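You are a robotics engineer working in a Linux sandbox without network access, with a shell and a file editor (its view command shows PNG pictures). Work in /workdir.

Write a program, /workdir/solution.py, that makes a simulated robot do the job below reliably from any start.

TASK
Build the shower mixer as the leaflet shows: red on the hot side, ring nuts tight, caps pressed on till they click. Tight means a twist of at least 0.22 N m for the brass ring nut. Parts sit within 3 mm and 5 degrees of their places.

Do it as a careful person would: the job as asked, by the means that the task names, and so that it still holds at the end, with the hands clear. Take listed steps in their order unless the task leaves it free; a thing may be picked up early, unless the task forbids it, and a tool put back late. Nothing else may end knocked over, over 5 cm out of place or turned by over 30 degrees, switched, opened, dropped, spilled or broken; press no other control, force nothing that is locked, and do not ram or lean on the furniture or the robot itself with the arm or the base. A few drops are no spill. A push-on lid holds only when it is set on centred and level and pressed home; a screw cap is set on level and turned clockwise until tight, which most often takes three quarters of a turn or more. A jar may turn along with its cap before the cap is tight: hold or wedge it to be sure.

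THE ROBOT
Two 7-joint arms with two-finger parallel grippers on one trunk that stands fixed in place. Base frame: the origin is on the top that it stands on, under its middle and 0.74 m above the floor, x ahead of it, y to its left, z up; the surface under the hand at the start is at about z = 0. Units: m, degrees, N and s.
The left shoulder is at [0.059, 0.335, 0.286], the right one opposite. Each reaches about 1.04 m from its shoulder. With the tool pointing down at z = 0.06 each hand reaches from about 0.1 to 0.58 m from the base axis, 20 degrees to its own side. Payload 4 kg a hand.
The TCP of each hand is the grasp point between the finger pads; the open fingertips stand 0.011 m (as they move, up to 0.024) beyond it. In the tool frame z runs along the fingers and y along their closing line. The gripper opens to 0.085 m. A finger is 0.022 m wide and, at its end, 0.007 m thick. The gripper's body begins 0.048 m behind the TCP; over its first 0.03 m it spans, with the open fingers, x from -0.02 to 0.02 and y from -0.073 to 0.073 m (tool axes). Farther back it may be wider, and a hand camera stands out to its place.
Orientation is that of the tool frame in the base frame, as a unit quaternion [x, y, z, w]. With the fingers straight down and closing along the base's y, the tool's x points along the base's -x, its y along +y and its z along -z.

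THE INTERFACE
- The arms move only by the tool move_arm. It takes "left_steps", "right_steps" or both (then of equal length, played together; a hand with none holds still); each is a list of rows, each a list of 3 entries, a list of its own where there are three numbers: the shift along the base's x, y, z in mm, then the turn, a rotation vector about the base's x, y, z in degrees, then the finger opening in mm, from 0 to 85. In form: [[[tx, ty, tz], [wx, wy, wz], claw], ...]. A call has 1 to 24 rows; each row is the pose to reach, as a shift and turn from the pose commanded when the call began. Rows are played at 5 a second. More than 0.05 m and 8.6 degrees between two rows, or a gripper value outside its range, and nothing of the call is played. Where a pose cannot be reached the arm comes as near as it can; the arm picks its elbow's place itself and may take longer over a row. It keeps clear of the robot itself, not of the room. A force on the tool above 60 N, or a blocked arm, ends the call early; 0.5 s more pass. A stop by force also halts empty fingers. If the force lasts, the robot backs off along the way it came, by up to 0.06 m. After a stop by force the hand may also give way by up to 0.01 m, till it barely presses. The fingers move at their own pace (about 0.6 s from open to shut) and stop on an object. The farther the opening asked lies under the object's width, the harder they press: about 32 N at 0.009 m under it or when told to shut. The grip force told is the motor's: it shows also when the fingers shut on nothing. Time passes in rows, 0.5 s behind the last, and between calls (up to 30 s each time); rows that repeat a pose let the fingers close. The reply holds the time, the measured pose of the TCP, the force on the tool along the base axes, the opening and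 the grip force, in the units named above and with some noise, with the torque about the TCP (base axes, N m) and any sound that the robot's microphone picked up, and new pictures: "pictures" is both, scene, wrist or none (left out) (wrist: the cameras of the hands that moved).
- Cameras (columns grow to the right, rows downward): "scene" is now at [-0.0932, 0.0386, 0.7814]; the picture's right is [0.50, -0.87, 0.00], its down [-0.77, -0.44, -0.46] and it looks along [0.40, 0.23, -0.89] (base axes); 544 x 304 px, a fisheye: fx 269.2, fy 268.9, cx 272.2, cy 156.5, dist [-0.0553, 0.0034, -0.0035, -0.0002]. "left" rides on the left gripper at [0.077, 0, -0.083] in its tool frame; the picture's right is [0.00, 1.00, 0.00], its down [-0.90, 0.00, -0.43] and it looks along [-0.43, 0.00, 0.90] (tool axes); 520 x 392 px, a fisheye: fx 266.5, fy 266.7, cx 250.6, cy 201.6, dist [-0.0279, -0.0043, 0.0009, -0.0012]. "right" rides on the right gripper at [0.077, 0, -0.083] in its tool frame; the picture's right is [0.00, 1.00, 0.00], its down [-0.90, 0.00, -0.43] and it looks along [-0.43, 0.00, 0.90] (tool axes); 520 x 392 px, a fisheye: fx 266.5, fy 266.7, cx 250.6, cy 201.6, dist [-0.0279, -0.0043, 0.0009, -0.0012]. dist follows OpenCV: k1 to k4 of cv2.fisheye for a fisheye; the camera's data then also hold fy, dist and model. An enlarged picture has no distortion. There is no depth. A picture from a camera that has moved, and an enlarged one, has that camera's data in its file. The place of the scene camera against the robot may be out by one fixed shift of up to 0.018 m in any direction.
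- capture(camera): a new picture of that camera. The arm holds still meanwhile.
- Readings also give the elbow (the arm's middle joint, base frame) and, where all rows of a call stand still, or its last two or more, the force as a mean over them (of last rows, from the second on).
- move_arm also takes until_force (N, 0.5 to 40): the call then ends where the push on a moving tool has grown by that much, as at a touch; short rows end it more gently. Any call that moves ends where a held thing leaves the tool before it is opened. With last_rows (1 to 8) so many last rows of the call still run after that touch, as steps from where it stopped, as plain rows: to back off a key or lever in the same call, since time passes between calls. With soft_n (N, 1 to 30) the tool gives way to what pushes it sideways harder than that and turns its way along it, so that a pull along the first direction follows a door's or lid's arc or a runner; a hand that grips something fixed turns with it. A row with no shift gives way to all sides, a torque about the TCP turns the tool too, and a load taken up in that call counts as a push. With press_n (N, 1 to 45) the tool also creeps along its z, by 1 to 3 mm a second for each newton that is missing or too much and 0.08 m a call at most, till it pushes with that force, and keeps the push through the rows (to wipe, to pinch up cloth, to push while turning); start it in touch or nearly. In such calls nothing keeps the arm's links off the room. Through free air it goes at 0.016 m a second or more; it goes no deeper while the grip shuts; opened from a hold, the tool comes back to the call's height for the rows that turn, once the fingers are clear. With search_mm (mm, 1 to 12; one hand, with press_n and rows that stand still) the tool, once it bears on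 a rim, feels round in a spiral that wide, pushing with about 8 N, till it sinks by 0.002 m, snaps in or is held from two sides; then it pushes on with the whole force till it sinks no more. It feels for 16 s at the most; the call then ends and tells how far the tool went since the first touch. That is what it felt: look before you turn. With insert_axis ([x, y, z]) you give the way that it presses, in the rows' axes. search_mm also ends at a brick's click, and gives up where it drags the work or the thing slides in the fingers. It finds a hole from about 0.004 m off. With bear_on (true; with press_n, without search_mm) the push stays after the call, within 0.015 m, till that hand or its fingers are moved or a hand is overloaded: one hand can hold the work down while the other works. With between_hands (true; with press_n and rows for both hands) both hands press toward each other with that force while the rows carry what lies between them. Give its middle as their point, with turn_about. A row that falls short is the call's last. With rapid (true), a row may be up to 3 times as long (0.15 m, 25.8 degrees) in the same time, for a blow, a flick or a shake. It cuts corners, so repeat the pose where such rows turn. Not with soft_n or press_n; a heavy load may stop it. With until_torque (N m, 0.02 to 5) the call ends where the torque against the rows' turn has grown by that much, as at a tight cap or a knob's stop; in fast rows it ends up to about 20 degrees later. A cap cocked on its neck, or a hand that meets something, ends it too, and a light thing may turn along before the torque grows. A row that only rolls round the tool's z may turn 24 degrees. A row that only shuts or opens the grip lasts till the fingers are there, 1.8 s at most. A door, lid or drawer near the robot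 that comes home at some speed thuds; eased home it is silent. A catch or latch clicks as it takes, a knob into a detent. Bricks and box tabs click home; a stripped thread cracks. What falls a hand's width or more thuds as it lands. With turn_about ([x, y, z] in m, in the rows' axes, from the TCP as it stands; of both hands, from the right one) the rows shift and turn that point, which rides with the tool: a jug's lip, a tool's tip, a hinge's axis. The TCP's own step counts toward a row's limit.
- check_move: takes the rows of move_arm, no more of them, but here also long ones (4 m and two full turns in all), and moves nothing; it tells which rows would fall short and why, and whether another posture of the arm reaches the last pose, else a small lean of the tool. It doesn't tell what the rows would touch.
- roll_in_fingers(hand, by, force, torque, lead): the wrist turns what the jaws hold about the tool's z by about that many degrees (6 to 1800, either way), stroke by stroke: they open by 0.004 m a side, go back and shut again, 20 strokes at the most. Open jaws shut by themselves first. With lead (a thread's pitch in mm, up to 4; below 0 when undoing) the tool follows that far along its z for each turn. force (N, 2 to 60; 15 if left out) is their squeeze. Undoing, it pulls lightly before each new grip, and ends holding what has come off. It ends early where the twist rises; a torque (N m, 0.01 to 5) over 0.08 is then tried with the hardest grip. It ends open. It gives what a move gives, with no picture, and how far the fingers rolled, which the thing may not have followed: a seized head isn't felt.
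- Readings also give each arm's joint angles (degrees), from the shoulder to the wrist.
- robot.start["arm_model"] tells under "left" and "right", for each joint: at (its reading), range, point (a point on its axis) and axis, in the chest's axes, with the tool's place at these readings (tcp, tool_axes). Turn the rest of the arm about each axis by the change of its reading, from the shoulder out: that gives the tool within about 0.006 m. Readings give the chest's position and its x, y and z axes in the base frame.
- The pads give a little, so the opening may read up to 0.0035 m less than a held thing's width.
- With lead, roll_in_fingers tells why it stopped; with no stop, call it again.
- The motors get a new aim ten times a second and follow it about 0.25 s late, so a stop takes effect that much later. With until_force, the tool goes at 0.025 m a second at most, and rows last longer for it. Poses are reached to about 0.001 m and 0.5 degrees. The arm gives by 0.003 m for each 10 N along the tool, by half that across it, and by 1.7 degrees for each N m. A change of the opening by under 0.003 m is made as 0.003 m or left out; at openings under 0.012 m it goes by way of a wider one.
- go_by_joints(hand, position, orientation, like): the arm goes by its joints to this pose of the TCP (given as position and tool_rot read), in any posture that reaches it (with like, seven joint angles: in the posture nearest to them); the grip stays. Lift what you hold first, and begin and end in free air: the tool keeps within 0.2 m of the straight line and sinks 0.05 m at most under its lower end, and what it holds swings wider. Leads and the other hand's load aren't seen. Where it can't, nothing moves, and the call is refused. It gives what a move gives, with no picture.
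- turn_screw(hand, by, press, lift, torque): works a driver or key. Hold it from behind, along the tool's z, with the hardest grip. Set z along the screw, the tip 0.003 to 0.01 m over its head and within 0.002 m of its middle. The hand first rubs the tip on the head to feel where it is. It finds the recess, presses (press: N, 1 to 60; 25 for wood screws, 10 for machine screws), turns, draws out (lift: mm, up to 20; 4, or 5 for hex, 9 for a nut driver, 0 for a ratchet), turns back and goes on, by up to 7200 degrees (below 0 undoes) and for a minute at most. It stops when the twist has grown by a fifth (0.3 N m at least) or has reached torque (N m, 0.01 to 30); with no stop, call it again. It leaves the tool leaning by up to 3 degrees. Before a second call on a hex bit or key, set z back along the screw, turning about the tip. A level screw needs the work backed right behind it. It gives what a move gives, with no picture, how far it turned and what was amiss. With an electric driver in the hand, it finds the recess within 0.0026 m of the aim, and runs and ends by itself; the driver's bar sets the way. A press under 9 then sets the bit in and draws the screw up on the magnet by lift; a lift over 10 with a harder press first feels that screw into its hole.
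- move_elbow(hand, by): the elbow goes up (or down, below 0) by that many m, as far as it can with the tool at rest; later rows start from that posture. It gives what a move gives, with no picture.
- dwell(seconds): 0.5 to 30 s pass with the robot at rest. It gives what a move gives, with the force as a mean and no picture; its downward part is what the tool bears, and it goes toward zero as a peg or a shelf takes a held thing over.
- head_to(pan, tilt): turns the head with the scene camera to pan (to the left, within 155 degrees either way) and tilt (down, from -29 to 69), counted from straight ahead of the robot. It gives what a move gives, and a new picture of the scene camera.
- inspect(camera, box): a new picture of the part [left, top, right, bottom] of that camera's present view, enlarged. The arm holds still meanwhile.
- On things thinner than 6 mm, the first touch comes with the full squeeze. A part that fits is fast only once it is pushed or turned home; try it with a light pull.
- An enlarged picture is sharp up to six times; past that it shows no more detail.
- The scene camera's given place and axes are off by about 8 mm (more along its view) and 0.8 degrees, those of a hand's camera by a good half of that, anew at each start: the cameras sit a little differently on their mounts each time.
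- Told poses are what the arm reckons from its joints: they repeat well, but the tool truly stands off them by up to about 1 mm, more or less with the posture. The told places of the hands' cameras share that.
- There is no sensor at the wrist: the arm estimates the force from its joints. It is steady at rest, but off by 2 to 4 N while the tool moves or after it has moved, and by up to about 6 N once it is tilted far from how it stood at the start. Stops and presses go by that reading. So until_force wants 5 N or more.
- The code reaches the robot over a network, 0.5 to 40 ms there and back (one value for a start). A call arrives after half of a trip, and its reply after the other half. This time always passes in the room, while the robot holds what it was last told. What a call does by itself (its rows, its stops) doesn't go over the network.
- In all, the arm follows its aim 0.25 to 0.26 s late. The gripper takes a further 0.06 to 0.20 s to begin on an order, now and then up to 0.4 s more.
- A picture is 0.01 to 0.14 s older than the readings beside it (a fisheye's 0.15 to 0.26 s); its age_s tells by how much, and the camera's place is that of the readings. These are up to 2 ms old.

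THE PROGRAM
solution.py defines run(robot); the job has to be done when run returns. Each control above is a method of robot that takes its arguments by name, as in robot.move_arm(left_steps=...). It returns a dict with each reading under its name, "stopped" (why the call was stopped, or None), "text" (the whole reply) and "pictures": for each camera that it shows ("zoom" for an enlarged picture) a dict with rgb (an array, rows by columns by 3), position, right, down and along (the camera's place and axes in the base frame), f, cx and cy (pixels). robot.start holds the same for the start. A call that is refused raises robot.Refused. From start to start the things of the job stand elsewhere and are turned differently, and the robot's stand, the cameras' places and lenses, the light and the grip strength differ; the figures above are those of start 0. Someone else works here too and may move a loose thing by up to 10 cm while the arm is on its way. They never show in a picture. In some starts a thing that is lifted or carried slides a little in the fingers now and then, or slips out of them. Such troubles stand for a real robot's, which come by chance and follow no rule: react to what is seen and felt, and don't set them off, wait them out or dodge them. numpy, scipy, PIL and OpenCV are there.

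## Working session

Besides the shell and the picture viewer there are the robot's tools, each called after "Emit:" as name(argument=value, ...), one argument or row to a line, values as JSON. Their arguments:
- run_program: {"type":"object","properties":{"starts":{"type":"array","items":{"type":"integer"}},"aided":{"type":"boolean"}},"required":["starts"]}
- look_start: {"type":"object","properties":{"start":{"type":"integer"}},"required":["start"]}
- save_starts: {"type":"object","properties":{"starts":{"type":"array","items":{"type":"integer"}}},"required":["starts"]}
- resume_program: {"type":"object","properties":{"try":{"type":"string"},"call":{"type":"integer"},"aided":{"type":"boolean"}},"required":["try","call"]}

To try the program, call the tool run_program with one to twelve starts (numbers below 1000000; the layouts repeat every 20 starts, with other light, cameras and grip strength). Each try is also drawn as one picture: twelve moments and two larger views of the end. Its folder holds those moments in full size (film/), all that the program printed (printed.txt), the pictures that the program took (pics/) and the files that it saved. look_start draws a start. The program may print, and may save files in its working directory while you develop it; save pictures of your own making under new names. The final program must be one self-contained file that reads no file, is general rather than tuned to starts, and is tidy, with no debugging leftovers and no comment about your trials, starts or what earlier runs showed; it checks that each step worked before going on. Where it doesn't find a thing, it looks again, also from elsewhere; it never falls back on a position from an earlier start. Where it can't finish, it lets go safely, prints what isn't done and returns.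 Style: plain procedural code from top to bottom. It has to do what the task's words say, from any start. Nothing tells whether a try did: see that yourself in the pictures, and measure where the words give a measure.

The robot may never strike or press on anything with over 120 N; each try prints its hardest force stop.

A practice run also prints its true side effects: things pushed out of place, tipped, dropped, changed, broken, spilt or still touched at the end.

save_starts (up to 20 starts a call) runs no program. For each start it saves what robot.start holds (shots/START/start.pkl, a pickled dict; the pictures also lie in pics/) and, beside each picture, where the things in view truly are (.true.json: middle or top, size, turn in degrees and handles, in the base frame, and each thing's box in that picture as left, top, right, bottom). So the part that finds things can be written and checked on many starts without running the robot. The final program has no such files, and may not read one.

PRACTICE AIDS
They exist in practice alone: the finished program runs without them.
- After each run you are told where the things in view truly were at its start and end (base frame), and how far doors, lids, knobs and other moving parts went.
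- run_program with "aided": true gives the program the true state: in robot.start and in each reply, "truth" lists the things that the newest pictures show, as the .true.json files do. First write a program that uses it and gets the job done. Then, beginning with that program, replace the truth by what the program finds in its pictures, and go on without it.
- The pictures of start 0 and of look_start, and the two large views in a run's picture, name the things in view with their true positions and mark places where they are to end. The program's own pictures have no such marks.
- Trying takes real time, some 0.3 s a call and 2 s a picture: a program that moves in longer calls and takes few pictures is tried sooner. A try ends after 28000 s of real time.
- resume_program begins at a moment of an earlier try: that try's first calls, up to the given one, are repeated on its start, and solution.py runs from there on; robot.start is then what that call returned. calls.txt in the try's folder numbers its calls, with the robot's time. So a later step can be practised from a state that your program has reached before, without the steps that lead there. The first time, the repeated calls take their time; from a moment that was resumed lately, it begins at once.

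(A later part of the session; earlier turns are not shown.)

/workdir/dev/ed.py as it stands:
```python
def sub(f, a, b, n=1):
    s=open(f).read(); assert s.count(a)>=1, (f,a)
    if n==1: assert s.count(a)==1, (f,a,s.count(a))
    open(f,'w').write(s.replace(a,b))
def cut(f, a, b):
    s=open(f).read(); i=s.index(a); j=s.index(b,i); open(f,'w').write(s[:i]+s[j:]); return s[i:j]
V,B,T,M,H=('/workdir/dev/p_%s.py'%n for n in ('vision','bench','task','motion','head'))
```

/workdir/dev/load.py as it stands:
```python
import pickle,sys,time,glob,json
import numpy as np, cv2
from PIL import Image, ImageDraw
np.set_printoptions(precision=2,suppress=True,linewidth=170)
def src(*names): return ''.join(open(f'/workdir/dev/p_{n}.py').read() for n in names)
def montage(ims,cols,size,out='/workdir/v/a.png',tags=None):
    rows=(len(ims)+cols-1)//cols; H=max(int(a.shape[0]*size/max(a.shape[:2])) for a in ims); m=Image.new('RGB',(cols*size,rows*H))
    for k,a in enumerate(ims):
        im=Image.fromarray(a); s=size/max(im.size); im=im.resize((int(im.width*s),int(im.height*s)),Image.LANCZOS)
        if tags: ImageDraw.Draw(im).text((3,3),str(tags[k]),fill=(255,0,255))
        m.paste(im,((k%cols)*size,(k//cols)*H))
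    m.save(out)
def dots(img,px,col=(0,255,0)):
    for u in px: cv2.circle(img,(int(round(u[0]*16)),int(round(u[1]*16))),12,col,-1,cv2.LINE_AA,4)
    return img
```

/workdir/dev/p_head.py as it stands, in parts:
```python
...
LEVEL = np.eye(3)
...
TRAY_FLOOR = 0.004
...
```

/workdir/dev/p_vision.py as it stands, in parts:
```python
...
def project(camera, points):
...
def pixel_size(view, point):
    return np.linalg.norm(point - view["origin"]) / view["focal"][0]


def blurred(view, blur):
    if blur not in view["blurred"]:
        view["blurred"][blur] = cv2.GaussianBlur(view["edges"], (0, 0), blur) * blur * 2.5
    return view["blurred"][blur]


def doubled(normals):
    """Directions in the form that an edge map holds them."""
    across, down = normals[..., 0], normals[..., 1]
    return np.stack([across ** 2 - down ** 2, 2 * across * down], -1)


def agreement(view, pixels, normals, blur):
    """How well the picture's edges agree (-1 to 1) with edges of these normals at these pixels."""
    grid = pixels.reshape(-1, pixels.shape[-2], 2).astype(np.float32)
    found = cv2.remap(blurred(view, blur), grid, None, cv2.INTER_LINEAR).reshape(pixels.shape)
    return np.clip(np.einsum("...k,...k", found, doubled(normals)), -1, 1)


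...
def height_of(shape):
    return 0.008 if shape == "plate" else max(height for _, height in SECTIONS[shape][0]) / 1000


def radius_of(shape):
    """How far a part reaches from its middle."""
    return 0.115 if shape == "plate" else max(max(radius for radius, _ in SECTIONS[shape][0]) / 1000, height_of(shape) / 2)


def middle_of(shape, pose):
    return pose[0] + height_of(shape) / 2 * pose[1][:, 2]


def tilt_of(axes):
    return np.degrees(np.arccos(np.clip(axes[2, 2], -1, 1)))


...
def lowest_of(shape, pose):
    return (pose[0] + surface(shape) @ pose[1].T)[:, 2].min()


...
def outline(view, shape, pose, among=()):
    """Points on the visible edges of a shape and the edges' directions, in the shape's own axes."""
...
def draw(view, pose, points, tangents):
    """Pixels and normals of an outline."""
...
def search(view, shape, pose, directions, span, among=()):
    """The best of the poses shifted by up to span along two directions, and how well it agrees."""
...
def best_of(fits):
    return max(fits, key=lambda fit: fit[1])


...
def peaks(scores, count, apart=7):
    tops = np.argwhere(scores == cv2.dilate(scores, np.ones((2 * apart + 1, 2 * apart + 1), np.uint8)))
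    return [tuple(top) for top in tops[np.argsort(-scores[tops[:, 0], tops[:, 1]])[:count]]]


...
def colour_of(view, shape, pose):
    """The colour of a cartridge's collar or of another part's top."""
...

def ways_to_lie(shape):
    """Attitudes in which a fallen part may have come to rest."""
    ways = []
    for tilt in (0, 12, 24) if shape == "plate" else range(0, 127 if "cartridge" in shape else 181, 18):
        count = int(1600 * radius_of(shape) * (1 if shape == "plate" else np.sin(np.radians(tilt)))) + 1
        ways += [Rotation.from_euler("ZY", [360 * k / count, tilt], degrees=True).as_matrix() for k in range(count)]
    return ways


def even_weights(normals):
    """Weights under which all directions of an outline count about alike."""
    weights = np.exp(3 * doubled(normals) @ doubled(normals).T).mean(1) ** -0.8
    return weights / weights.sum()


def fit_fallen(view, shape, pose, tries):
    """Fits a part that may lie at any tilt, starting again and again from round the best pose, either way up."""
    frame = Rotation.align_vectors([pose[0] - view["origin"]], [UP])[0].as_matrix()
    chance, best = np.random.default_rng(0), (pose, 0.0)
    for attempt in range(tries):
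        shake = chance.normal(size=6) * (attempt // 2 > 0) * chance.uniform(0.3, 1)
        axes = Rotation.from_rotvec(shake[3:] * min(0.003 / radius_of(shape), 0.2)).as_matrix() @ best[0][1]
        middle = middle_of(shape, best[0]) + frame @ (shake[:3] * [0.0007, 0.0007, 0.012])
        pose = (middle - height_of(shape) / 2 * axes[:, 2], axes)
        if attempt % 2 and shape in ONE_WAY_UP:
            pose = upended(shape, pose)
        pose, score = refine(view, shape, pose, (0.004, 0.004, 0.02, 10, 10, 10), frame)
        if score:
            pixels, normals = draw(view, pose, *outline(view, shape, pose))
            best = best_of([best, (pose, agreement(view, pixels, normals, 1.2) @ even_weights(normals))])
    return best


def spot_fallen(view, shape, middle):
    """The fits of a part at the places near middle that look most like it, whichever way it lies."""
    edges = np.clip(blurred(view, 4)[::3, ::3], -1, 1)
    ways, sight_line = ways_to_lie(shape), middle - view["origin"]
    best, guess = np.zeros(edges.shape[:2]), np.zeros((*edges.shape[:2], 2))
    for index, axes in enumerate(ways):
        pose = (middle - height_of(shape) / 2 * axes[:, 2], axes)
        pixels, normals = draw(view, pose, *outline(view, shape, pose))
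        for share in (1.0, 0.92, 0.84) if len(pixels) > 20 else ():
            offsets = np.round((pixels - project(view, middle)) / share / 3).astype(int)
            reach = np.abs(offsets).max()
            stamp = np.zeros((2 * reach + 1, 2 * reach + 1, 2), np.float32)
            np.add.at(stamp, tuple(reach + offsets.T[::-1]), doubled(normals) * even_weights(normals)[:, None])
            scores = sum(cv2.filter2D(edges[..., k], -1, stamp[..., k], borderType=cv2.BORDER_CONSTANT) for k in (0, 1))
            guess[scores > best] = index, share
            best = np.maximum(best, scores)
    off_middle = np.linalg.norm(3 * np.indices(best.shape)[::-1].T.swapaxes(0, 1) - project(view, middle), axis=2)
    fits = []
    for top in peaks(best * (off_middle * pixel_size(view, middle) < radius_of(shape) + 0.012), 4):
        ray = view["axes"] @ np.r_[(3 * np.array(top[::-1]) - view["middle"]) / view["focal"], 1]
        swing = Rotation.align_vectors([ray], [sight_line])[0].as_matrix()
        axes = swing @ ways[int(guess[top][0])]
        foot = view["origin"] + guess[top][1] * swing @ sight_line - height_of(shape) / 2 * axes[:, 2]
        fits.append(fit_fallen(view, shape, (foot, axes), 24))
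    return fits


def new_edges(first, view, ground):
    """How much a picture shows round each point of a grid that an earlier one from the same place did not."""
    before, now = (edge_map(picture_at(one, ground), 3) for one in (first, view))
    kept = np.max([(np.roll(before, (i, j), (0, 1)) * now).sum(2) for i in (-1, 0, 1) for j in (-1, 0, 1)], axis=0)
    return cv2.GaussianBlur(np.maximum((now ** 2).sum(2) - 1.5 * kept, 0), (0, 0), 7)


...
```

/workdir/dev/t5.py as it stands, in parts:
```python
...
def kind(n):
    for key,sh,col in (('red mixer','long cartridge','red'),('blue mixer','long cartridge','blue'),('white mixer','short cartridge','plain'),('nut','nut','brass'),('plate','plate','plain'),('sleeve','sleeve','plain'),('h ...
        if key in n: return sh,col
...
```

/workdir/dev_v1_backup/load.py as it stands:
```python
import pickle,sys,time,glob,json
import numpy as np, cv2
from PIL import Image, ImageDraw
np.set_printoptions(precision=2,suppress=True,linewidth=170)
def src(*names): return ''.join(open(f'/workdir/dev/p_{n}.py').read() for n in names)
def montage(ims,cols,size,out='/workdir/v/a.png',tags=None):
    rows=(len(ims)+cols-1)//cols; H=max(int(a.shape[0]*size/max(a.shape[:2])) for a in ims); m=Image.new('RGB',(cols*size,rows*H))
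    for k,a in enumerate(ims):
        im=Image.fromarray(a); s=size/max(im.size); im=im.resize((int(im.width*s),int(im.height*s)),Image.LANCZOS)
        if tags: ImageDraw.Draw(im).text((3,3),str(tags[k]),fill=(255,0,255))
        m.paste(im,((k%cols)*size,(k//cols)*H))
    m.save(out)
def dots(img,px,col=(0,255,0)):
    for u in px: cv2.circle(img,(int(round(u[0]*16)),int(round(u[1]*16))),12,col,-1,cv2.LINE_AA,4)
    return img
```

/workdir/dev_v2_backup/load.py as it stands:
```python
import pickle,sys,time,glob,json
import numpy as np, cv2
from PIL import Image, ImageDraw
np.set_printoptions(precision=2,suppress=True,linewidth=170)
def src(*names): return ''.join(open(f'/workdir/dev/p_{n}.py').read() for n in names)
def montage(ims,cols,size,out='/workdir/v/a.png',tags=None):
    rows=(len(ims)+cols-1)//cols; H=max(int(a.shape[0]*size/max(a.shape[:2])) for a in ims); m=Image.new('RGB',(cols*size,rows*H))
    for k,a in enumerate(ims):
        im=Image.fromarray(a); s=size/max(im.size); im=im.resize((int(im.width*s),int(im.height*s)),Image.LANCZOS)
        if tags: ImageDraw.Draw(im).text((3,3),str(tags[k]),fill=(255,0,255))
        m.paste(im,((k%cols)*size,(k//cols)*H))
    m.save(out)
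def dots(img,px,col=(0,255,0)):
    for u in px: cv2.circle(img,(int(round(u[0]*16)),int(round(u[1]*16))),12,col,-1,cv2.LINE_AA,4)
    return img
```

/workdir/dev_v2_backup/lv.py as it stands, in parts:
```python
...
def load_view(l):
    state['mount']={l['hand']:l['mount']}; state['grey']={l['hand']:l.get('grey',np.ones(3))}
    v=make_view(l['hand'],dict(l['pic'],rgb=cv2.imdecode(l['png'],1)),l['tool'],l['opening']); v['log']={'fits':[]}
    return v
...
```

```bash
cd /workdir; for s in 6 13; do echo == $s; sed -n '/DROP/,$p' runs/028_start$s/log.txt | grep -E '^# (DROP|changed|FOUND|turn|release|sight|upside)|>>' | cut -c1-250 | head -32; done; python3 - <<'E'
import pickle
for s in (2,6,13):
    V=pickle.load(open(f'runs/028_start{s}/log.pkl','rb'))['views']
    print(s,[k for k,l in enumerate(V) if abs(l['radius']-0.1005)<0.001 or abs(l['radius']-0.0865)<0.001])
E
```

```text
== 6
# DROP long cartridge [0.2954 0.426 0.1901]
# changed ([315 457], [360 452], [256 397], [338 439], [291 412], [374 439])
# FOUND long cartridge None None TRUE (([346 453 13], 98))
# changed ([316 456], [367 450], [509 285], [256 397], [337 439], [498 8], [291 411], [509 337])
# FOUND long cartridge None None TRUE (([346 453 13], 98))
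# changed ([316 457], [359 452], [257 395], [340 439], [509 13], [291 412], [373 439])
# FOUND long cartridge None None TRUE (([346 453 13], 98))
== 13
# DROP long cartridge [0.315 0.3042 0.1903]
# changed ([256 339], [347 254], [367 287], [486 170], [509 339], [509 -84], [479 -100])
# FOUND long cartridge None None TRUE (([363 279 20], 78))
# changed ([257 328], [346 254], [368 291], [509 -88], [480 -100])
# FOUND long cartridge None None TRUE (([363 279 20], 78))
# changed ([257 339], [346 255], [368 291], [479 -100], [509 237])
# FOUND long cartridge [362.4 278.5 19.4] 78 TRUE (([363 279 20], 78))
# turn long cartridge [0.3431 0.2441 0.01105] 78.05 ((56.91, left, -40, 240.2, -30), (64.52, left, -30, 232.7, -30), (151.6, left, 60, 60.2, 60))
# sight long cartridge [343.8 244.1 12.63] [0.6543 0.02895 1.578] 78.46 0.5912
# sight long cartridge [343.6 244.1 12.53] [-0.1658 -0.08736 -0.1038] 78.76 0.607
# release ((0.6318, [0.175 0.01045 0.05527], 270), (0.6321, [0.2046 0.01162 0.05527], 300))
230 move l t586.9 p[175.4 10.5 55.0] hd-90.1 ln-30.1 rl-0.1 F[-0.1 -0.3 0.8] T[0.04 0.13 0.05] w16.1 g31.7 j[75 46 -2 98 9 66 8] e0.58 {'until_force': 7} >> stopped in row 10 (left hand): TOUCH
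231 move l t588.0 p[175.3 10.4 55.1] hd-90.2 ln-30.1 rl-0.1 F[0.5 -0.6 0.8] T[0.01 0.2 0.08] w16.1 g32.4 j[75 46 -2 98 9 66 8] e0.58 {'until_force': 7} >> stopped in row 3 (left hand): TOUCH
# FOUND long cartridge [175.9 14.4 41.8] 0 TRUE (([175 14 40], 0))
# sight long cartridge [175.3 13.87 -0.049] [-0.4897 -0.957 -0.049] 0 0.7844
# sight long cartridge [175.3 13.99 0.02443] [0.08061 0.1213 0.07343] 0 0.7802
257 move l t630.2 p[310.2 194.1 102.3] hd-30.7 ln-0.3 rl0.4 F[1.9 -1.5 1.5] T[0.16 0.13 -0.07] w15.7 g32.1 j[29 18 1 132 0 30 2] e0.69 {'until_force': 7} >> stopped in row 5 (left hand): TOUCH
# changed ([255 339], [334 437], [377 460], [230 273], [217 338], [295 170], [336 276], [212 406], [288 386], [380 395], [297 204], [172 463], [175 339])
# FOUND short cartridge [341.6 382.3 19.6] 159 TRUE (([242 339 14], 98))
# turn short cartridge [0.3532 0.3833 0.05077] 159.5 ((229.6, right, -120, 243, -30), (230.2, right, 130, 430.5, 40), (231.3, left, 130, 415.5, 40))
# sight short cartridge [345 374.2 43.82] [-8.218 -9.099 -6.952] 170.5 0.6701
# sight short cartridge [342 372.5 30.74] [-2.977 -1.694 -13.08] 179.8 0.5848
303 move r t722.6 p[330.6 365.4 34.4] hd35.7 ln57.3 rl5.7 F[1.2 -0.6 0.0] T[-0.22 0.05 0.08] w26.2 g0.2 j[99 66 31 89 -53 -19 -1] e0.45 {'until_force': 7} >> stopped in row 9 (right hand): TOUCH
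# turn short cartridge [0.342 0.3725 0.03074] 179.8 ((236.4, left, 160, 338.8, 70), (238.8, left, 150, 346.3, 60), (239.7, left, 170, 331.3, 80))
# sight short cartridge [351.6 363.8 43.11] [9.549 -8.688 12.38] 170.1 0.4604
# turn short cartridge [0.342 0.3725 0.03074] 179.8 ((252.8, right, 160, 338.8, 70), (255.2, right, 150, 346.3, 60), (275.4, left, 170, 308.8, 80))
# sight short cartridge [344.2 375.3 17.59] [2.167 2.821 -13.15] 168.7 0.433
# turn short cartridge [0.342 0.3725 0.03074] 179.8 ((275.4, left, 170, 308.8, 80), (283.6, left, 160, 361.3, 70), (291.2, left, 150, 346.3, 60))
# sight short cartridge [354.2 371.3 42.67] [12.2 -1.173 11.93] 178.7 0.4534
# turn short cartridge [0.342 0.3725 0.03074] 179.8 ((299.4, left, 160, 361.3, 70), (300.6, right, 160, 361.3, 70), (303.7, left, 170, 368.8, 80))
# sight short cartridge [346.1 362.9 41.84] [4.095 -9.667 11.1] 166.1 0.5431
# sight short cartridge [346.4 350.1 49.48] [0.2519 -12.75 7.642] 157.9 0.1508
2 [28, 29, 36, 37, 44, 45]
6 [28, 29, 30, 31, 32, 33, 40, 41, 42, 43, 44, 45, 46, 47, 54, 55, 56, 57, 58, 59, 60]
13 [28, 29, 30, 31, 32, 33, 34, 41, 42, 43, 44, 45, 52, 53, 54, 55, 56, 59, 71, 72, 87, 88, 89, 90, 91, 92, 93, 94, 107, 108, 109, 110, 111, 112, 113]
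```

```bash
cd /workdir; python3 dev/lv.py 028_start2 28 29 028_start6 29 028_start13 29 54 87 -r
```

```text
(no output)
```

View /workdir/v/a.png

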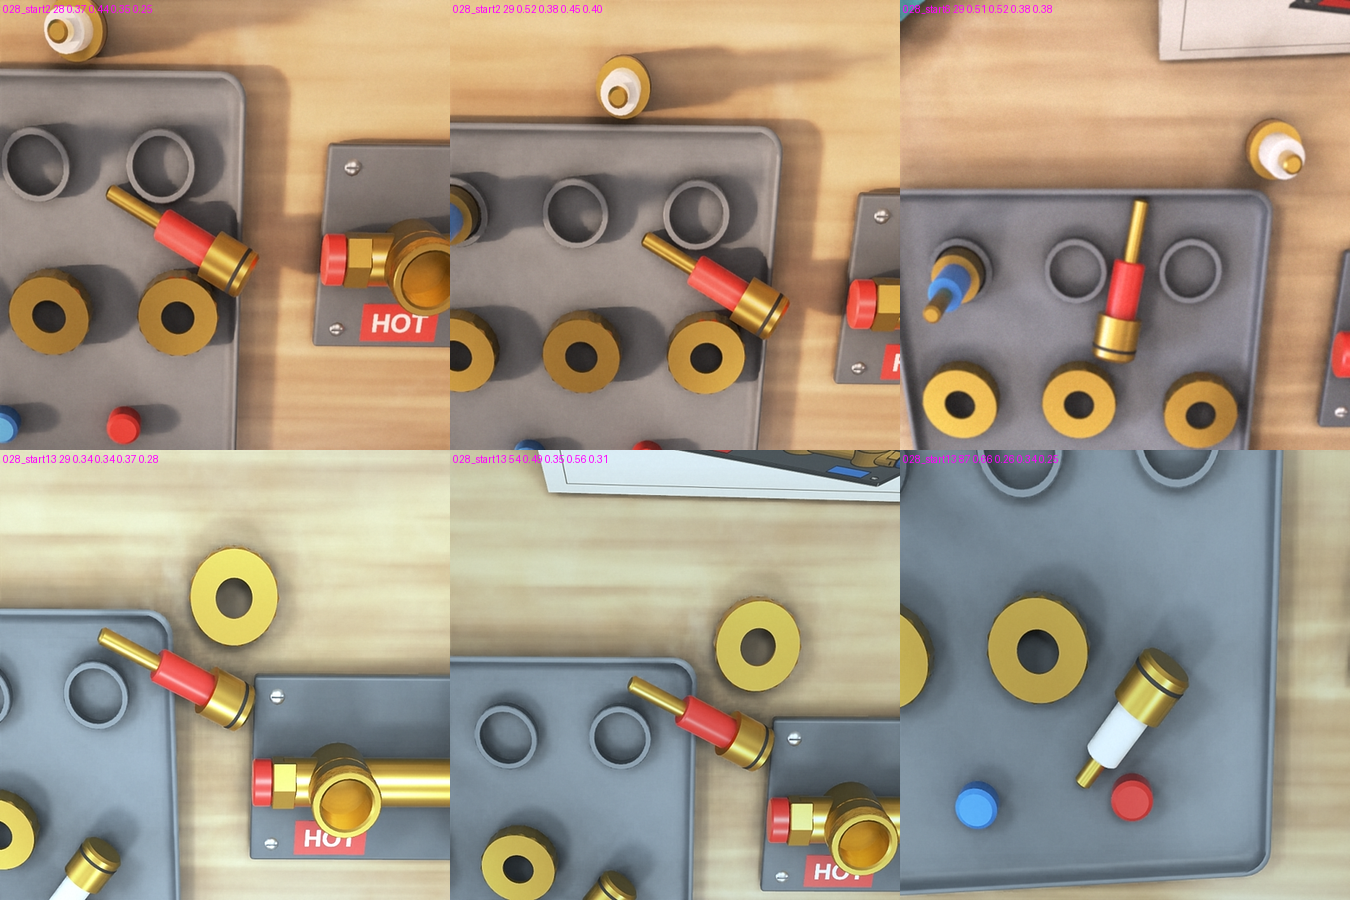

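```bash
cd /workdir; nproc; cat > dev/t15.py <<'E'
# offline test of spot_fallen on logged close views
import sys; sys.path.insert(0,'/workdir/dev')
from lv import *
from t5 import kind
from multiprocessing import Pool
cv2.setNumThreads(1)
def note(*a): pass
L={}
def views(d):
    if d not in L: L[d]=pickle.load(open(f'/workdir/runs/{d}/log.pkl','rb'))['views']
    return L[d]
CASES=[('028_start2',k,'long cartridge','red',[320,311,17],103) for k in (28,29,37,45)]+[('028_start6',k,'long cartridge','red',[346,453,13],98) for k in (28,29,31,33)]+\
 [('028_start13',k,'long cartridge','red',[363,279,20],78) for k in (29,30,54)]+[('028_start13',k,'short cartridge','plain',[242,339,14],98) for k in (87,91)]+\
 [('028_start13',k,'short cartridge','plain',None,0) for k in (88,89,90,92,93,94)]
for s in (2,14):
    for k,l in enumerate(views(f'027_start{s}')):
        if l.get('kind')=='close' and kind(l['truth']['name']) and (l['truth'].get('tilt') or 0)>8:
            CASES.append((f'027_start{s}',k,*kind(l['truth']['name']),np.array(l['truth']['centre'])*1000,l['truth']['tilt']))
def one(case):
    d,k,shape,col,c,tilt=case; l=views(d)[k]; v=load_view(l); t0=time.time()
    fits=spot_fallen(v,shape,np.r_[l['point'][:2],0.01]); dt=time.time()-t0
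    good=[];bad=[]
    for p,sc in fits:
        m=middle_of(shape,p)*1000; ok=False
        if c is not None:
            ray=(c-v['origin']*1000); ray/=np.linalg.norm(ray); ok=np.linalg.norm(np.cross(m-c,ray))<10
        if ok: good.append((sc,f"{sc:.2f} t{tilt_of(p[1]):.0f} dz{m[2]-c[2]:.0f} {colour_of(v,shape,p)[:2]}"))
        elif colour_of(v,shape,p)==col: bad.append((sc,f"{sc:.2f}/t{tilt_of(p[1]):.0f}/z{m[2]:.0f}"))
    return f"{d[2:3]}{d[9:]:>3} {k} {l['hand'][0]} {shape[:9]:9} t{tilt:<3} {dt:.0f}s | {max(good)[1] if good else 'MISS' if c is not None else '-'} | {' '.join(b[1] for b in sorted(bad)[::-1][:2])}"
if __name__=='__main__':
    sel=[c for c in CASES if not sys.argv[1:] or sys.argv[1] in c[2]]
    with Pool(os.cpu_count() if os.cpu_count()<9 else 8) as P: print('\n'.join(P.map(one,sel,1)))
E
sed -i 's/^import sys; sys.path.insert(0,.\/workdir\/dev.)$/import sys,os; sys.path.insert(0,"\/workdir\/dev")/' dev/t15.py; time OMP_NUM_THREADS=1 OPENBLAS_NUM_THREADS=1 python3 dev/t15.py
```

```text
2
8  2 28 l long cart t103 8s | MISS | 
8  2 29 l long cart t103 8s | 0.38 t123 dz48 re | 
8  2 37 l long cart t103 7s | 0.38 t122 dz51 re | 
8  2 45 l long cart t103 7s | MISS | 0.34/t122/z47
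8  6 28 l long cart t98  7s | MISS | 
8  6 29 l long cart t98  7s | MISS | 
8  6 31 l long cart t98  7s | MISS | 
8  6 33 l long cart t98  7s | MISS | 
8 13 29 l long cart t78  7s | MISS | 0.28/t132/z113
8 13 30 l long cart t78  7s | MISS | 
8 13 54 l long cart t78  7s | 0.56 t78 dz-1 re | 
8 13 87 l short car t98  6s | 0.66 t98 dz-0 pl | 
8 13 91 l short car t98  6s | MISS | 0.30/t22/z58 0.20/t123/z73
8 13 88 l short car t0   6s | - | 0.40/t144/z49 0.37/t136/z78
8 13 89 l short car t0   6s | - | 0.63/t98/z16 0.24/t119/z6
8 13 90 l short car t0   6s | - | 0.34/t138/z5 0.22/t27/z110
8 13 92 l short car t0   6s | - | 0.34/t125/z48 0.27/t127/z80
8 13 93 l short car t0   6s | - | 0.28/t123/z62
8 13 94 l short car t0   6s | - | 0.81/t160/z23 0.39/t17/z52
7  2 40 r long cart t102 8s | 0.59 t103 dz-5 re | 
7  2 41 r diverter  t90  3s | 0.47 t92 dz-20 pl | 0.23/t59/z20 0.21/t87/z6
7  2 43 r index cap t90  2s | 0.31 t23 dz-18 bl | 
7  2 45 l sleeve    t90  3s | 0.47 t92 dz-6 pl | 0.23/t50/z-13 0.22/t101/z-7
7  2 46 l nut       t180 5s | 0.66 t26 dz5 br | 0.26/t82/z34 0.18/t98/z67
7  2 53 r nut       t180 5s | 0.67 t177 dz2 br | 0.35/t99/z15 0.26/t102/z-5
7  2 55 l short car t98  7s | 0.61 t97 dz1 pl | 0.27/t132/z47 0.24/t139/z18
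7  2 57 l long cart t90  9s | MISS | 
7 14 37 r diverter  t180 3s | 0.81 t179 dz-7 pl | 
7 14 41 l long cart t98  9s | 0.63 t98 dz3 bl | 
7 14 46 r short car t77  7s | 0.63 t77 dz-2 pl | 0.24/t124/z18
7 14 51 r sleeve    t90  4s | 0.60 t90 dz-2 pl | 
7 14 53 l long cart t87  9s | 0.55 t87 dz3 re | 
real	1m44.460s
user	3m21.038s
sys	0m0.461s
```

```bash
cd /workdir; cat > dev/t16.py <<'E'
import sys; sys.path.insert(0,'/workdir/dev')
from t15 import *
def coarse(view, shape, middle, blur, even, sub):
    edges = np.clip(blurred(view, blur)[::sub, ::sub], -1, 1); out={}
    for axes in ways_to_lie(shape):
        pose = (middle - height_of(shape) / 2 * axes[:, 2], axes)
        pixels, normals = draw(view, pose, *outline(view, shape, pose))
        w = even_weights(normals) if even else np.ones(len(normals))/len(normals)
        for share in (1.0, 0.92, 0.84):
            offsets = np.round((pixels - project(view, middle)) / share / sub).astype(int)
            reach = np.abs(offsets).max()
            stamp = np.zeros((2 * reach + 1, 2 * reach + 1, 2), np.float32)
            np.add.at(stamp, tuple(reach + offsets.T[::-1]), doubled(normals) * w[:, None])
            s = sum(cv2.filter2D(edges[..., k], -1, stamp[..., k], borderType=cv2.BORDER_CONSTANT) for k in (0, 1))
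            t=round(tilt_of(axes)); out[t]=np.maximum(out.get(t,0),s)
    return out
def one(case):
    d,k,shape,col,c,tilt=case; l=views(d)[k]; v=load_view(l); m=np.r_[l['point'][:2],0.01]; r=[]
    for blur,even in ((4,1),(4,0),(2.5,0)):
        o=coarse(v,shape,m,blur,even,3); px=project(v,np.array(c)/1000)/3
        y,x=np.indices(o[0].shape); near=np.hypot(x-px[0],y-px[1])<4; far=np.hypot(x-px[0],y-px[1])>12
        ly=np.max([o[t] for t in (72,90,108)],0); up=np.max([o[t] for t in (0,18,36,54,126)],0)
        r.append(f"true {ly[near].max():.2f} lying-elsewhere {ly[far].max():.2f} other {up.max():.2f}")
    return f"{d} {k} "+' | '.join(r)
if __name__=='__main__':
    with Pool(2) as P: print('\n'.join(P.map(one,[CASES[i] for i in (0,1,5,8,10,12)]+[c for c in CASES if c[1]==57],1)))
E
OMP_NUM_THREADS=1 OPENBLAS_NUM_THREADS=1 python3 dev/t16.py
```

```text
028_start2 28 true 0.55 lying-elsewhere 0.45 other 0.90 | true 0.61 lying-elsewhere 0.42 other 0.90 | true 0.57 lying-elsewhere 0.36 other 0.71
028_start2 29 true 0.54 lying-elsewhere 0.45 other 0.87 | true 0.59 lying-elsewhere 0.43 other 0.86 | true 0.59 lying-elsewhere 0.37 other 0.70
028_start6 29 true 0.45 lying-elsewhere 0.46 other 0.94 | true 0.52 lying-elsewhere 0.45 other 0.94 | true 0.48 lying-elsewhere 0.39 other 0.78
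028_start13 29 true 0.51 lying-elsewhere 0.44 other 0.90 | true 0.56 lying-elsewhere 0.41 other 0.90 | true 0.51 lying-elsewhere 0.36 other 0.74
028_start13 54 true 0.60 lying-elsewhere 0.46 other 0.91 | true 0.64 lying-elsewhere 0.41 other 0.91 | true 0.60 lying-elsewhere 0.37 other 0.76
028_start13 91 true 0.70 lying-elsewhere 0.39 other 0.67 | true 0.73 lying-elsewhere 0.43 other 0.67 | true 0.64 lying-elsewhere 0.38 other 0.51
027_start2 57 true 0.50 lying-elsewhere 0.48 other 0.65 | true 0.54 lying-elsewhere 0.46 other 0.64 | true 0.45 lying-elsewhere 0.34 other 0.45
```

```bash
cd /workdir; python3 - <<'E'
exec(open('/workdir/dev/ed.py').read())
cut(V,'def ways_to_lie(','def even_weights(')
cut(V,'def spot_fallen(','def new_edges(')
sub(V,'def new_edges(','''def guess_fallen(view, shape, middle, tilts):
    """The poses near middle at which an enlarged picture looks most like a part that lies at one of these tilts."""
    edges = np.clip(blurred(view, 3)[::3, ::3], -1, 1)
    best, guesses, choice = np.zeros(edges.shape[:2]), [], np.zeros(edges.shape[:2], int)
    for tilt in tilts:
        count = int(1600 * max(radius_of(shape) * (shape == "plate" or np.sin(np.radians(tilt))), 0)) + 1
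        for yaw in np.arange(count) * 360 / count:
            axes = Rotation.from_euler("ZY", [yaw, tilt], degrees=True).as_matrix()
            pose = (middle - height_of(shape) / 2 * axes[:, 2], axes)
            pixels, normals = draw(view, pose, *outline(view, shape, pose))
            for nearness in (1.0, 0.94, 0.88, 0.82) if len(pixels) > 20 else ():
                offsets = np.round((pixels - project(view, middle)) / nearness / 3).astype(int)
                reach = np.abs(offsets).max()
                stamp = np.zeros((2 * reach + 1, 2 * reach + 1, 2), np.float32)
                np.add.at(stamp, tuple(reach + offsets.T[::-1]), doubled(normals) * even_weights(normals, 0.4)[:, None])
                scores = sum(cv2.filter2D(edges[..., k], -1, stamp[..., k], borderType=cv2.BORDER_CONSTANT) for k in (0, 1))
                choice[scores > best] = len(guesses)
                guesses.append((axes, nearness))
                best = np.maximum(best, scores)
    pixels = 3 * np.indices(best.shape)[::-1].transpose(1, 2, 0)
    near = np.linalg.norm(pixels - project(view, middle), axis=2) * pixel_size(view, middle) < radius_of(shape) + 0.012
    poses, sight_line = [], middle - view["origin"]
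    for top in peaks(best * near, 3) if guesses else ():
        ray = view["axes"] @ np.r_[(pixels[top] - view["middle"]) / view["focal"], 1]
        swing = Rotation.align_vectors([ray], [sight_line])[0].as_matrix()
        axes, nearness = guesses[choice[top]]
        poses.append((view["origin"] + swing @ (nearness * sight_line - height_of(shape) / 2 * axes[:, 2]), swing @ axes))
    return poses


def spot_fallen(view, shape, middle):
    """The fits of a part near middle, whichever way it lies."""
    ways = [(0, 15, 30), (50, 70, 90, 110, 130), (150, 165, 180)]
    ways = ways[:1] if shape == "plate" else [(40, 60), (80, 98, 115)] if "cartridge" in shape else ways
    return [fit_fallen(view, shape, pose, 20) for tilts in ways for pose in guess_fallen(view, shape, middle, tilts)]


def new_edges(''')
sub(V,'''def even_weights(normals):
    """Weights under which all directions of an outline count about alike."""
    weights = np.exp(3 * doubled(normals) @ doubled(normals).T).mean(1) ** -0.8''','''def even_weights(normals, evenness):
    """Weights under which the directions of an outline count more nearly alike."""
    weights = np.exp(3 * doubled(normals) @ doubled(normals).T).mean(1) ** -evenness''')
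sub(V,'@ even_weights(normals))','@ even_weights(normals, 0.8))')
E
time OMP_NUM_THREADS=1 OPENBLAS_NUM_THREADS=1 python3 dev/t15.py
```

```text
8  2 28 l long cart t103 9s | 0.60 t101 dz1 re | 
8  2 29 l long cart t103 9s | 0.55 t103 dz2 re | 
8  2 37 l long cart t103 9s | 0.54 t104 dz3 re | 
8  2 45 l long cart t103 9s | 0.53 t103 dz3 re | 
8  6 28 l long cart t98  9s | MISS | 
8  6 29 l long cart t98  9s | 0.38 t97 dz-5 re | 
8  6 31 l long cart t98  9s | MISS | 
8  6 33 l long cart t98  9s | 0.37 t101 dz-4 re | 
8 13 29 l long cart t78  9s | 0.52 t78 dz1 re | 
8 13 30 l long cart t78  8s | 0.56 t78 dz-1 re | 
8 13 54 l long cart t78  8s | 0.56 t78 dz0 re | 
8 13 87 l short car t98  7s | 0.66 t98 dz-0 pl | 0.21/t39/z51 0.20/t62/z40
8 13 91 l short car t98  7s | MISS | 0.24/t45/z22 0.23/t115/z104
8 13 88 l short car t0   7s | - | 0.30/t129/z111 0.28/t28/z38
8 13 89 l short car t0   6s | - | 0.62/t98/z16 0.25/t58/z13
8 13 90 l short car t0   6s | - | 0.22/t78/z18 0.20/t35/z18
8 13 92 l short car t0   6s | - | 0.29/t120/z45 0.26/t121/z24
8 13 93 l short car t0   6s | - | 0.26/t46/z72 0.23/t111/z94
8 13 94 l short car t0   6s | - | 0.34/t127/z33 0.28/t39/z69
7  2 40 r long cart t102 8s | 0.59 t103 dz-5 re | 
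7  2 41 r diverter  t90  4s | 0.47 t92 dz-22 pl | 0.28/t105/z119 0.24/t44/z101
7  2 43 r index cap t90  3s | 0.34 t12 dz-9 bl | 
7  2 45 l sleeve    t90  5s | 0.47 t92 dz-6 pl | 0.22/t101/z-7 0.21/t67/z10
7  2 46 l nut       t180 6s | 0.68 t179 dz-2 br | 0.20/t17/z-4 0.15/t89/z-8
7  2 53 r nut       t180 6s | 0.69 t13 dz20 br | 0.28/t90/z70 0.25/t90/z34
7  2 55 l short car t98  7s | 0.61 t98 dz1 pl | 0.23/t117/z44 0.17/t35/z9
7  2 57 l long cart t90  9s | 0.54 t90 dz4 bl | 
7 14 37 r diverter  t180 4s | 0.81 t179 dz-7 pl | 0.28/t153/z92
7 14 41 l long cart t98  8s | 0.63 t98 dz2 bl | 
7 14 46 r short car t77  7s | 0.63 t77 dz-2 pl | 0.23/t43/z31 0.22/t102/z82
7 14 51 r sleeve    t90  5s | 0.60 t90 dz-2 pl | 0.19/t109/z65 0.11/t172/z29
7 14 53 l long cart t87  8s | 0.55 t87 dz3 re | 0.23/t128/z74
real	1m56.835s
user	3m45.862s
sys	0m0.502s
```

```bash
cd /workdir; cat > dev/t17.py <<'E'
import sys; sys.path.insert(0,'/workdir/dev')
from t15 import *
def one(case):
    d,k,shape,col,c,tilt=case; l=views(d)[k]; v=load_view(l); c=np.array(c)/1000
    p,sc=best_of(f for f in spot_fallen(v,shape,np.r_[l['point'][:2],0.01]) if np.linalg.norm(middle_of(shape,f[0])-c)<0.04)
    x,y=project(v,c); h=int(1.5*radius_of(shape)/pixel_size(v,c)); z=170/h
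    A=np.array([[z,0,170-z*x],[0,z,170-z*y]]); im=cv2.warpAffine(v['rgb'],A,(340,340),flags=cv2.INTER_CUBIC)
    e=cv2.warpAffine(np.repeat((np.hypot(*v['edges'].transpose(2,0,1))*255).astype(np.uint8)[...,None],3,2),A,(340,340))
    dots(e,draw(v,p,*outline(v,shape,p))[0]*z+A[:,2],(255,0,0))
    return im,e,f'{d} {k} {sc:.2f} t{tilt_of(p[1]):.0f}'
if __name__=='__main__':
    want=[a.split(',') for a in sys.argv[1:]]
    with Pool(2) as P: R=P.map(one,[c for c in CASES if [c[0],str(c[1])] in want],1)
    montage([r[0] for r in R]+[r[1] for r in R],len(R),340,tags=[r[2] for r in R]*2)
E
OMP_NUM_THREADS=1 python3 dev/t17.py 028_start6,29 027_start2,43 027_start2,53 027_start2,41
```

```text
(no output)
```

View /workdir/v/a.png

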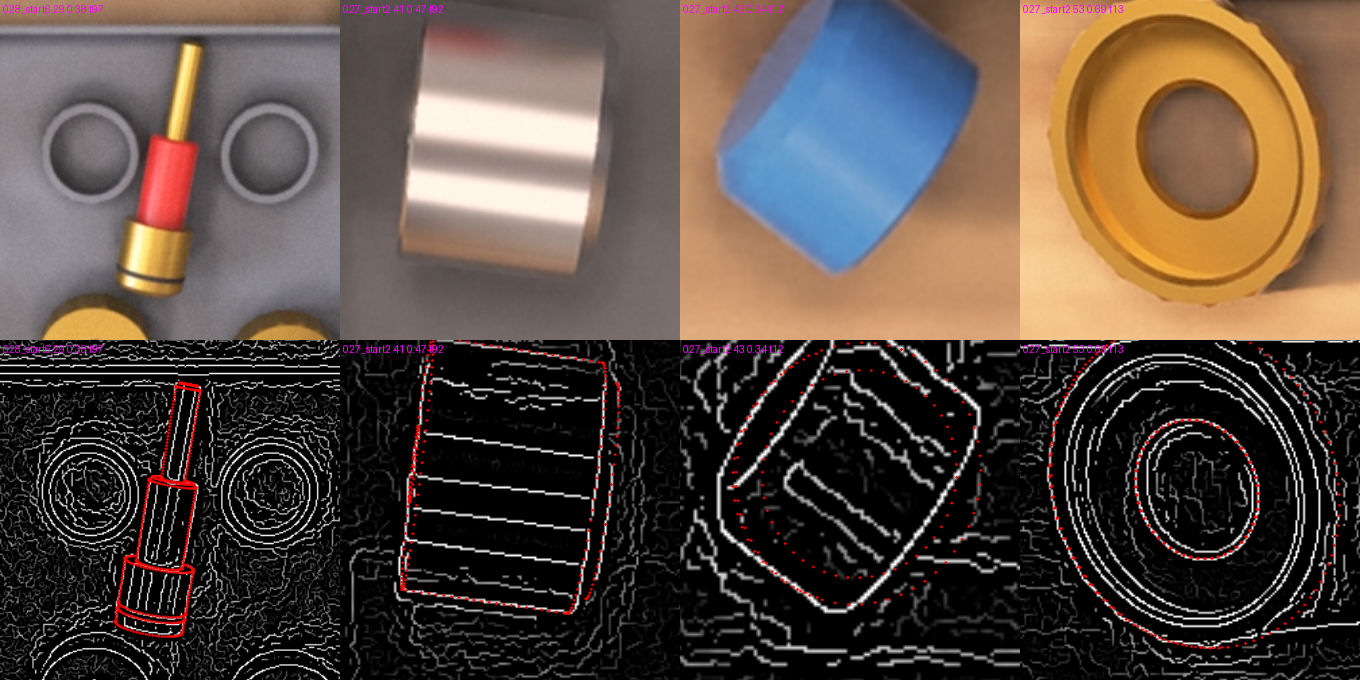

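```bash
cd /workdir; cat > dev/t18.py <<'E'
import sys; sys.path.insert(0,'/workdir/dev')
from t15 import *
for want in (('027_start2',43),('028_start6',29),('028_start6',28)):
    d,k,shape,col,c,tilt=[c for c in CASES if c[:2]==want][0]; l=views(d)[k]; v=load_view(l); m=np.r_[l['point'][:2],0.01]
    print(want,np.round(c),pixel_size(v,m),v['rgb'].shape)
    for p in guess_fallen(v,shape,m,(50,70,90,110,130) if 'cap' in shape else (80,98,115)):
        out=[]
        for n in (2,20,60):
            q,sc=fit_fallen(v,shape,p,n); out.append(f"{(middle_of(shape,q)*1000).round()} t{tilt_of(q[1]):.0f} {sc:.2f}")
        print((middle_of(shape,p)*1000).round(),round(tilt_of(p[1])),round(np.degrees(np.arctan2(p[1][1,2],p[1][0,2]))),'->',*out)
E
python3 dev/t18.py
```

```text
('027_start2', 43) [189.  84.  10.] 0.00027688175633115014 (520, 520, 3)
[191.  84.  10.] 50 -30 -> [193.  85.  24.] t50 0.33 [194.  85.  28.] t51 0.33 [194.  85.  28.] t51 0.33
[193.  65.  11.] 110 0 -> [191.  64.   6.] t104 0.24 [189.  63.  -4.] t104 0.25 [189.  64.  -3.] t104 0.25
[203.  95.   6.] 52 -92 -> [203.  96.   5.] t123 0.20 [202.  95.  -0.] t121 0.23 [201.  94.  -6.] t122 0.23
('028_start6', 29) [346 453  13] 0.00047636610854660127 (520, 520, 3)
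[328. 431.  46.] 110 167 -> [334. 431.  64.] t114 0.31 [343. 432.  86.] t121 0.34 [340. 430.  60.] t128 0.39
[322. 467.  21.] 111 -161 -> [328. 466.  40.] t113 0.30 [336. 466.  62.] t116 0.33 [340. 466.  62.] t121 0.37
[347. 453.  13.] 100 -11 -> [344. 454.   9.] t98 0.38 [344. 454.   8.] t97 0.38 [344. 454.   8.] t98 0.39
('028_start6', 28) [346 453  13] 0.00047596477789045534 (520, 520, 3)
[331. 440.  59.] 117 154 -> [331. 440.  63.] t118 0.28 [337. 442.  86.] t125 0.32 [338. 443.  86.] t125 0.32
[324. 466.  34.] 116 -159 -> [325. 466.  35.] t118 0.28 [332. 467.  64.] t123 0.31 [338. 469.  48.] t142 0.43
[330. 475.  84.] 115 -179 -> [333. 475.  95.] t117 0.27 [333. 474.  96.] t117 0.28 [333. 474.  96.] t117 0.28
```

```bash
cd /workdir; python3 - <<'E'
exec(open('/workdir/dev/ed.py').read())
cut(V,'def guess_fallen(','def new_edges(')
sub(V,'def new_edges(','''def guess_fallen(view, shape, middle, tilt):
    """The poses near middle at which an enlarged picture looks most like a part that lies at this tilt."""
    edges = np.clip(blurred(view, 3)[::3, ::3], -1, 1)
    best, choice, guesses = np.zeros(edges.shape[:2]), np.zeros(edges.shape[:2], int), []
    count = int(1600 * radius_of(shape) * (1 if shape == "plate" else np.sin(np.radians(tilt)))) + 1
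    for yaw in np.arange(count) * 360 / count:
        axes = Rotation.from_euler("ZY", [yaw, tilt], degrees=True).as_matrix()
        pose = (middle - height_of(shape) / 2 * axes[:, 2], axes)
        pixels, normals = draw(view, pose, *outline(view, shape, pose))
        for nearness in (1.0, 0.94, 0.88, 0.82) if len(pixels) > 20 else ():
            offsets = np.round((pixels - project(view, middle)) / nearness / 3).astype(int)
            reach = np.abs(offsets).max()
            stamp = np.zeros((2 * reach + 1, 2 * reach + 1, 2), np.float32)
            np.add.at(stamp, tuple(reach + offsets.T[::-1]), doubled(normals) * even_weights(normals, 0.4)[:, None])
            scores = sum(cv2.filter2D(edges[..., k], -1, stamp[..., k], borderType=cv2.BORDER_CONSTANT) for k in (0, 1))
            choice[scores > best] = len(guesses)
            guesses.append((axes, nearness))
            best = np.maximum(best, scores)
    pixels = 3 * np.indices(best.shape)[::-1].transpose(1, 2, 0)
    near = np.linalg.norm(pixels - project(view, middle), axis=2) * pixel_size(view, middle) < radius_of(shape) + 0.012
    poses, sight_line = [], middle - view["origin"]
    for top in peaks(best * near, 3) if guesses else ():
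        ray = view["axes"] @ np.r_[(pixels[top] - view["middle"]) / view["focal"], 1]
        swing = Rotation.align_vectors([ray], [sight_line])[0].as_matrix()
        axes, nearness = guesses[choice[top]]
        poses.append((view["origin"] + swing @ (nearness * sight_line - height_of(shape) / 2 * axes[:, 2]), swing @ axes))
    return poses


def spot_fallen(view, shape, middle):
    """The fits of a part near middle, whichever way it lies, the best first."""
    tilts = (0, 15, 30) if shape == "plate" else (44, 62, 80, 98, 116) if "cartridge" in shape else range(0, 181, 18)
    fits = [fit_fallen(view, shape, pose, 6) for tilt in tilts for pose in guess_fallen(view, shape, middle, tilt)]
    return sorted(fits, key=lambda fit: -fit[1])


def new_edges(''')
sub(V,'''            best = best_of([best, (pose, agreement(view, pixels, normals, 1.2) @ even_weights(normals, 0.8))])''',
'''            afloat = np.clip(4 * (abs(lowest_of(shape, pose) - TRAY_FLOOR) - 0.006), 0, 0.07)
            best = best_of([best, (pose, agreement(view, pixels, normals, 1.2) @ even_weights(normals, 0.6) - afloat)])''')
sub('/workdir/dev/t15.py','''fits=spot_fallen(v,shape,np.r_[l['point'][:2],0.01]); dt''','''fits=[f for f in spot_fallen(v,shape,np.r_[l['point'][:2],0.01]) if colour_of(v,shape,f[0])==col][:3]; fits=[fit_fallen(v,shape,f[0],24) for f in fits]; dt''')
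E
time OMP_NUM_THREADS=1 OPENBLAS_NUM_THREADS=1 python3 dev/t15.py
```

```text
8  2 28 l long cart t103 8s | 0.63 t101 dz1 re | 
8  2 29 l long cart t103 8s | 0.57 t104 dz3 re | 
8  2 37 l long cart t103 8s | 0.56 t103 dz3 re | 
8  2 45 l long cart t103 8s | 0.55 t103 dz3 re | 
8  6 28 l long cart t98  8s | 0.36 t97 dz2 re | 
8  6 29 l long cart t98  8s | 0.40 t98 dz-4 re | 
8  6 31 l long cart t98  8s | 0.36 t99 dz1 re | 
8  6 33 l long cart t98  8s | 0.38 t101 dz-5 re | 
8 13 29 l long cart t78  8s | 0.53 t79 dz1 re | 
8 13 30 l long cart t78  8s | 0.57 t78 dz-0 re | 
8 13 54 l long cart t78  8s | 0.56 t78 dz-0 re | 
8 13 87 l short car t98  7s | 0.67 t97 dz-0 pl | 
8 13 91 l short car t98  7s | MISS | 0.14/t119/z85 0.12/t119/z75
8 13 88 l short car t0   7s | - | 0.31/t133/z10 0.27/t28/z41
8 13 89 l short car t0   7s | - | 0.64/t98/z16 0.64/t98/z16
8 13 90 l short car t0   8s | - | 0.30/t135/z23 0.26/t129/z21
8 13 92 l short car t0   7s | - | 0.25/t121/z42 0.17/t46/z89
8 13 93 l short car t0   8s | - | 0.21/t59/z37 0.18/t52/z83
8 13 94 l short car t0   7s | - | 0.22/t116/z73 0.18/t96/z22
7  2 40 r long cart t102 9s | 0.60 t103 dz-5 re | 
7  2 41 r diverter  t90  5s | 0.47 t89 dz-6 pl | 
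7  2 43 r index cap t90  4s | 0.35 t148 dz-5 bl | 
7  2 45 l sleeve    t90  6s | 0.45 t82 dz-3 pl | 0.32/t84/z-15 0.24/t114/z20
7  2 46 l nut       t180 8s | 0.68 t179 dz-2 br | 
7  2 53 r nut       t180 7s | 0.68 t179 dz-7 br | 
7  2 55 l short car t98  8s | 0.62 t98 dz1 pl | 
7  2 57 l long cart t90  9s | 0.56 t90 dz3 bl | 
7 14 37 r diverter  t180 5s | 0.79 t179 dz-6 pl | 
7 14 41 l long cart t98  9s | 0.63 t98 dz3 bl | 
7 14 46 r short car t77  7s | 0.64 t77 dz-2 pl | 
7 14 51 r sleeve    t90  6s | 0.61 t90 dz-2 pl | 
7 14 53 l long cart t87  9s | 0.57 t87 dz3 re | 
real	2m1.804s
user	3m57.995s
sys	0m0.343s
```

```bash
cd /workdir; cat > dev/t18.py <<'E'
import sys; sys.path.insert(0,'/workdir/dev')
from t15 import *
d,k,shape,col,c,tilt=[c for c in CASES if c[:2]==('027_start2',43)][0]; l=views(d)[k]; v=load_view(l); c=np.array(c)/1000
R=[]
for yaw in range(0,360,10):
    a=Rotation.from_euler('ZY',[yaw,90],degrees=True).as_matrix(); p=(c-0.0065*a[:,2],a)
    p,s0=search(v,shape,p,LEVEL[:2],0.008); q,s=fit_fallen(v,shape,p,1); R.append((s,s0,yaw,q))
R.sort(key=lambda r:-r[0]); ims=[]
for s,s0,yaw,p in R[:4]:
    print(round(s,2),round(s0,2),yaw,middle_of(shape,p)*1000,tilt_of(p[1]))
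    x,y=project(v,middle_of(shape,p)); z=3; A=np.array([[z,0,170-z*x],[0,z,170-z*y]]); im=cv2.warpAffine(v['rgb'],A,(340,340),flags=cv2.INTER_CUBIC)
    dots(im,draw(v,p,*outline(v,shape,p))[0]*z+A[:,2],(255,0,0)); ims.append(im)
montage(ims[:3],3,340)
E
python3 dev/t18.py
```

```text
0.57 0.36 60 [190.7   84.17   1.19] 89.36642318813593
0.57 0.41 50 [190.69  84.17   1.13] 89.36353963768907
0.52 0.22 70 [190.77  84.24   1.56] 89.58556213772475
0.32 0.31 230 [190.3   83.93  -0.13] 91.91096457519664
```

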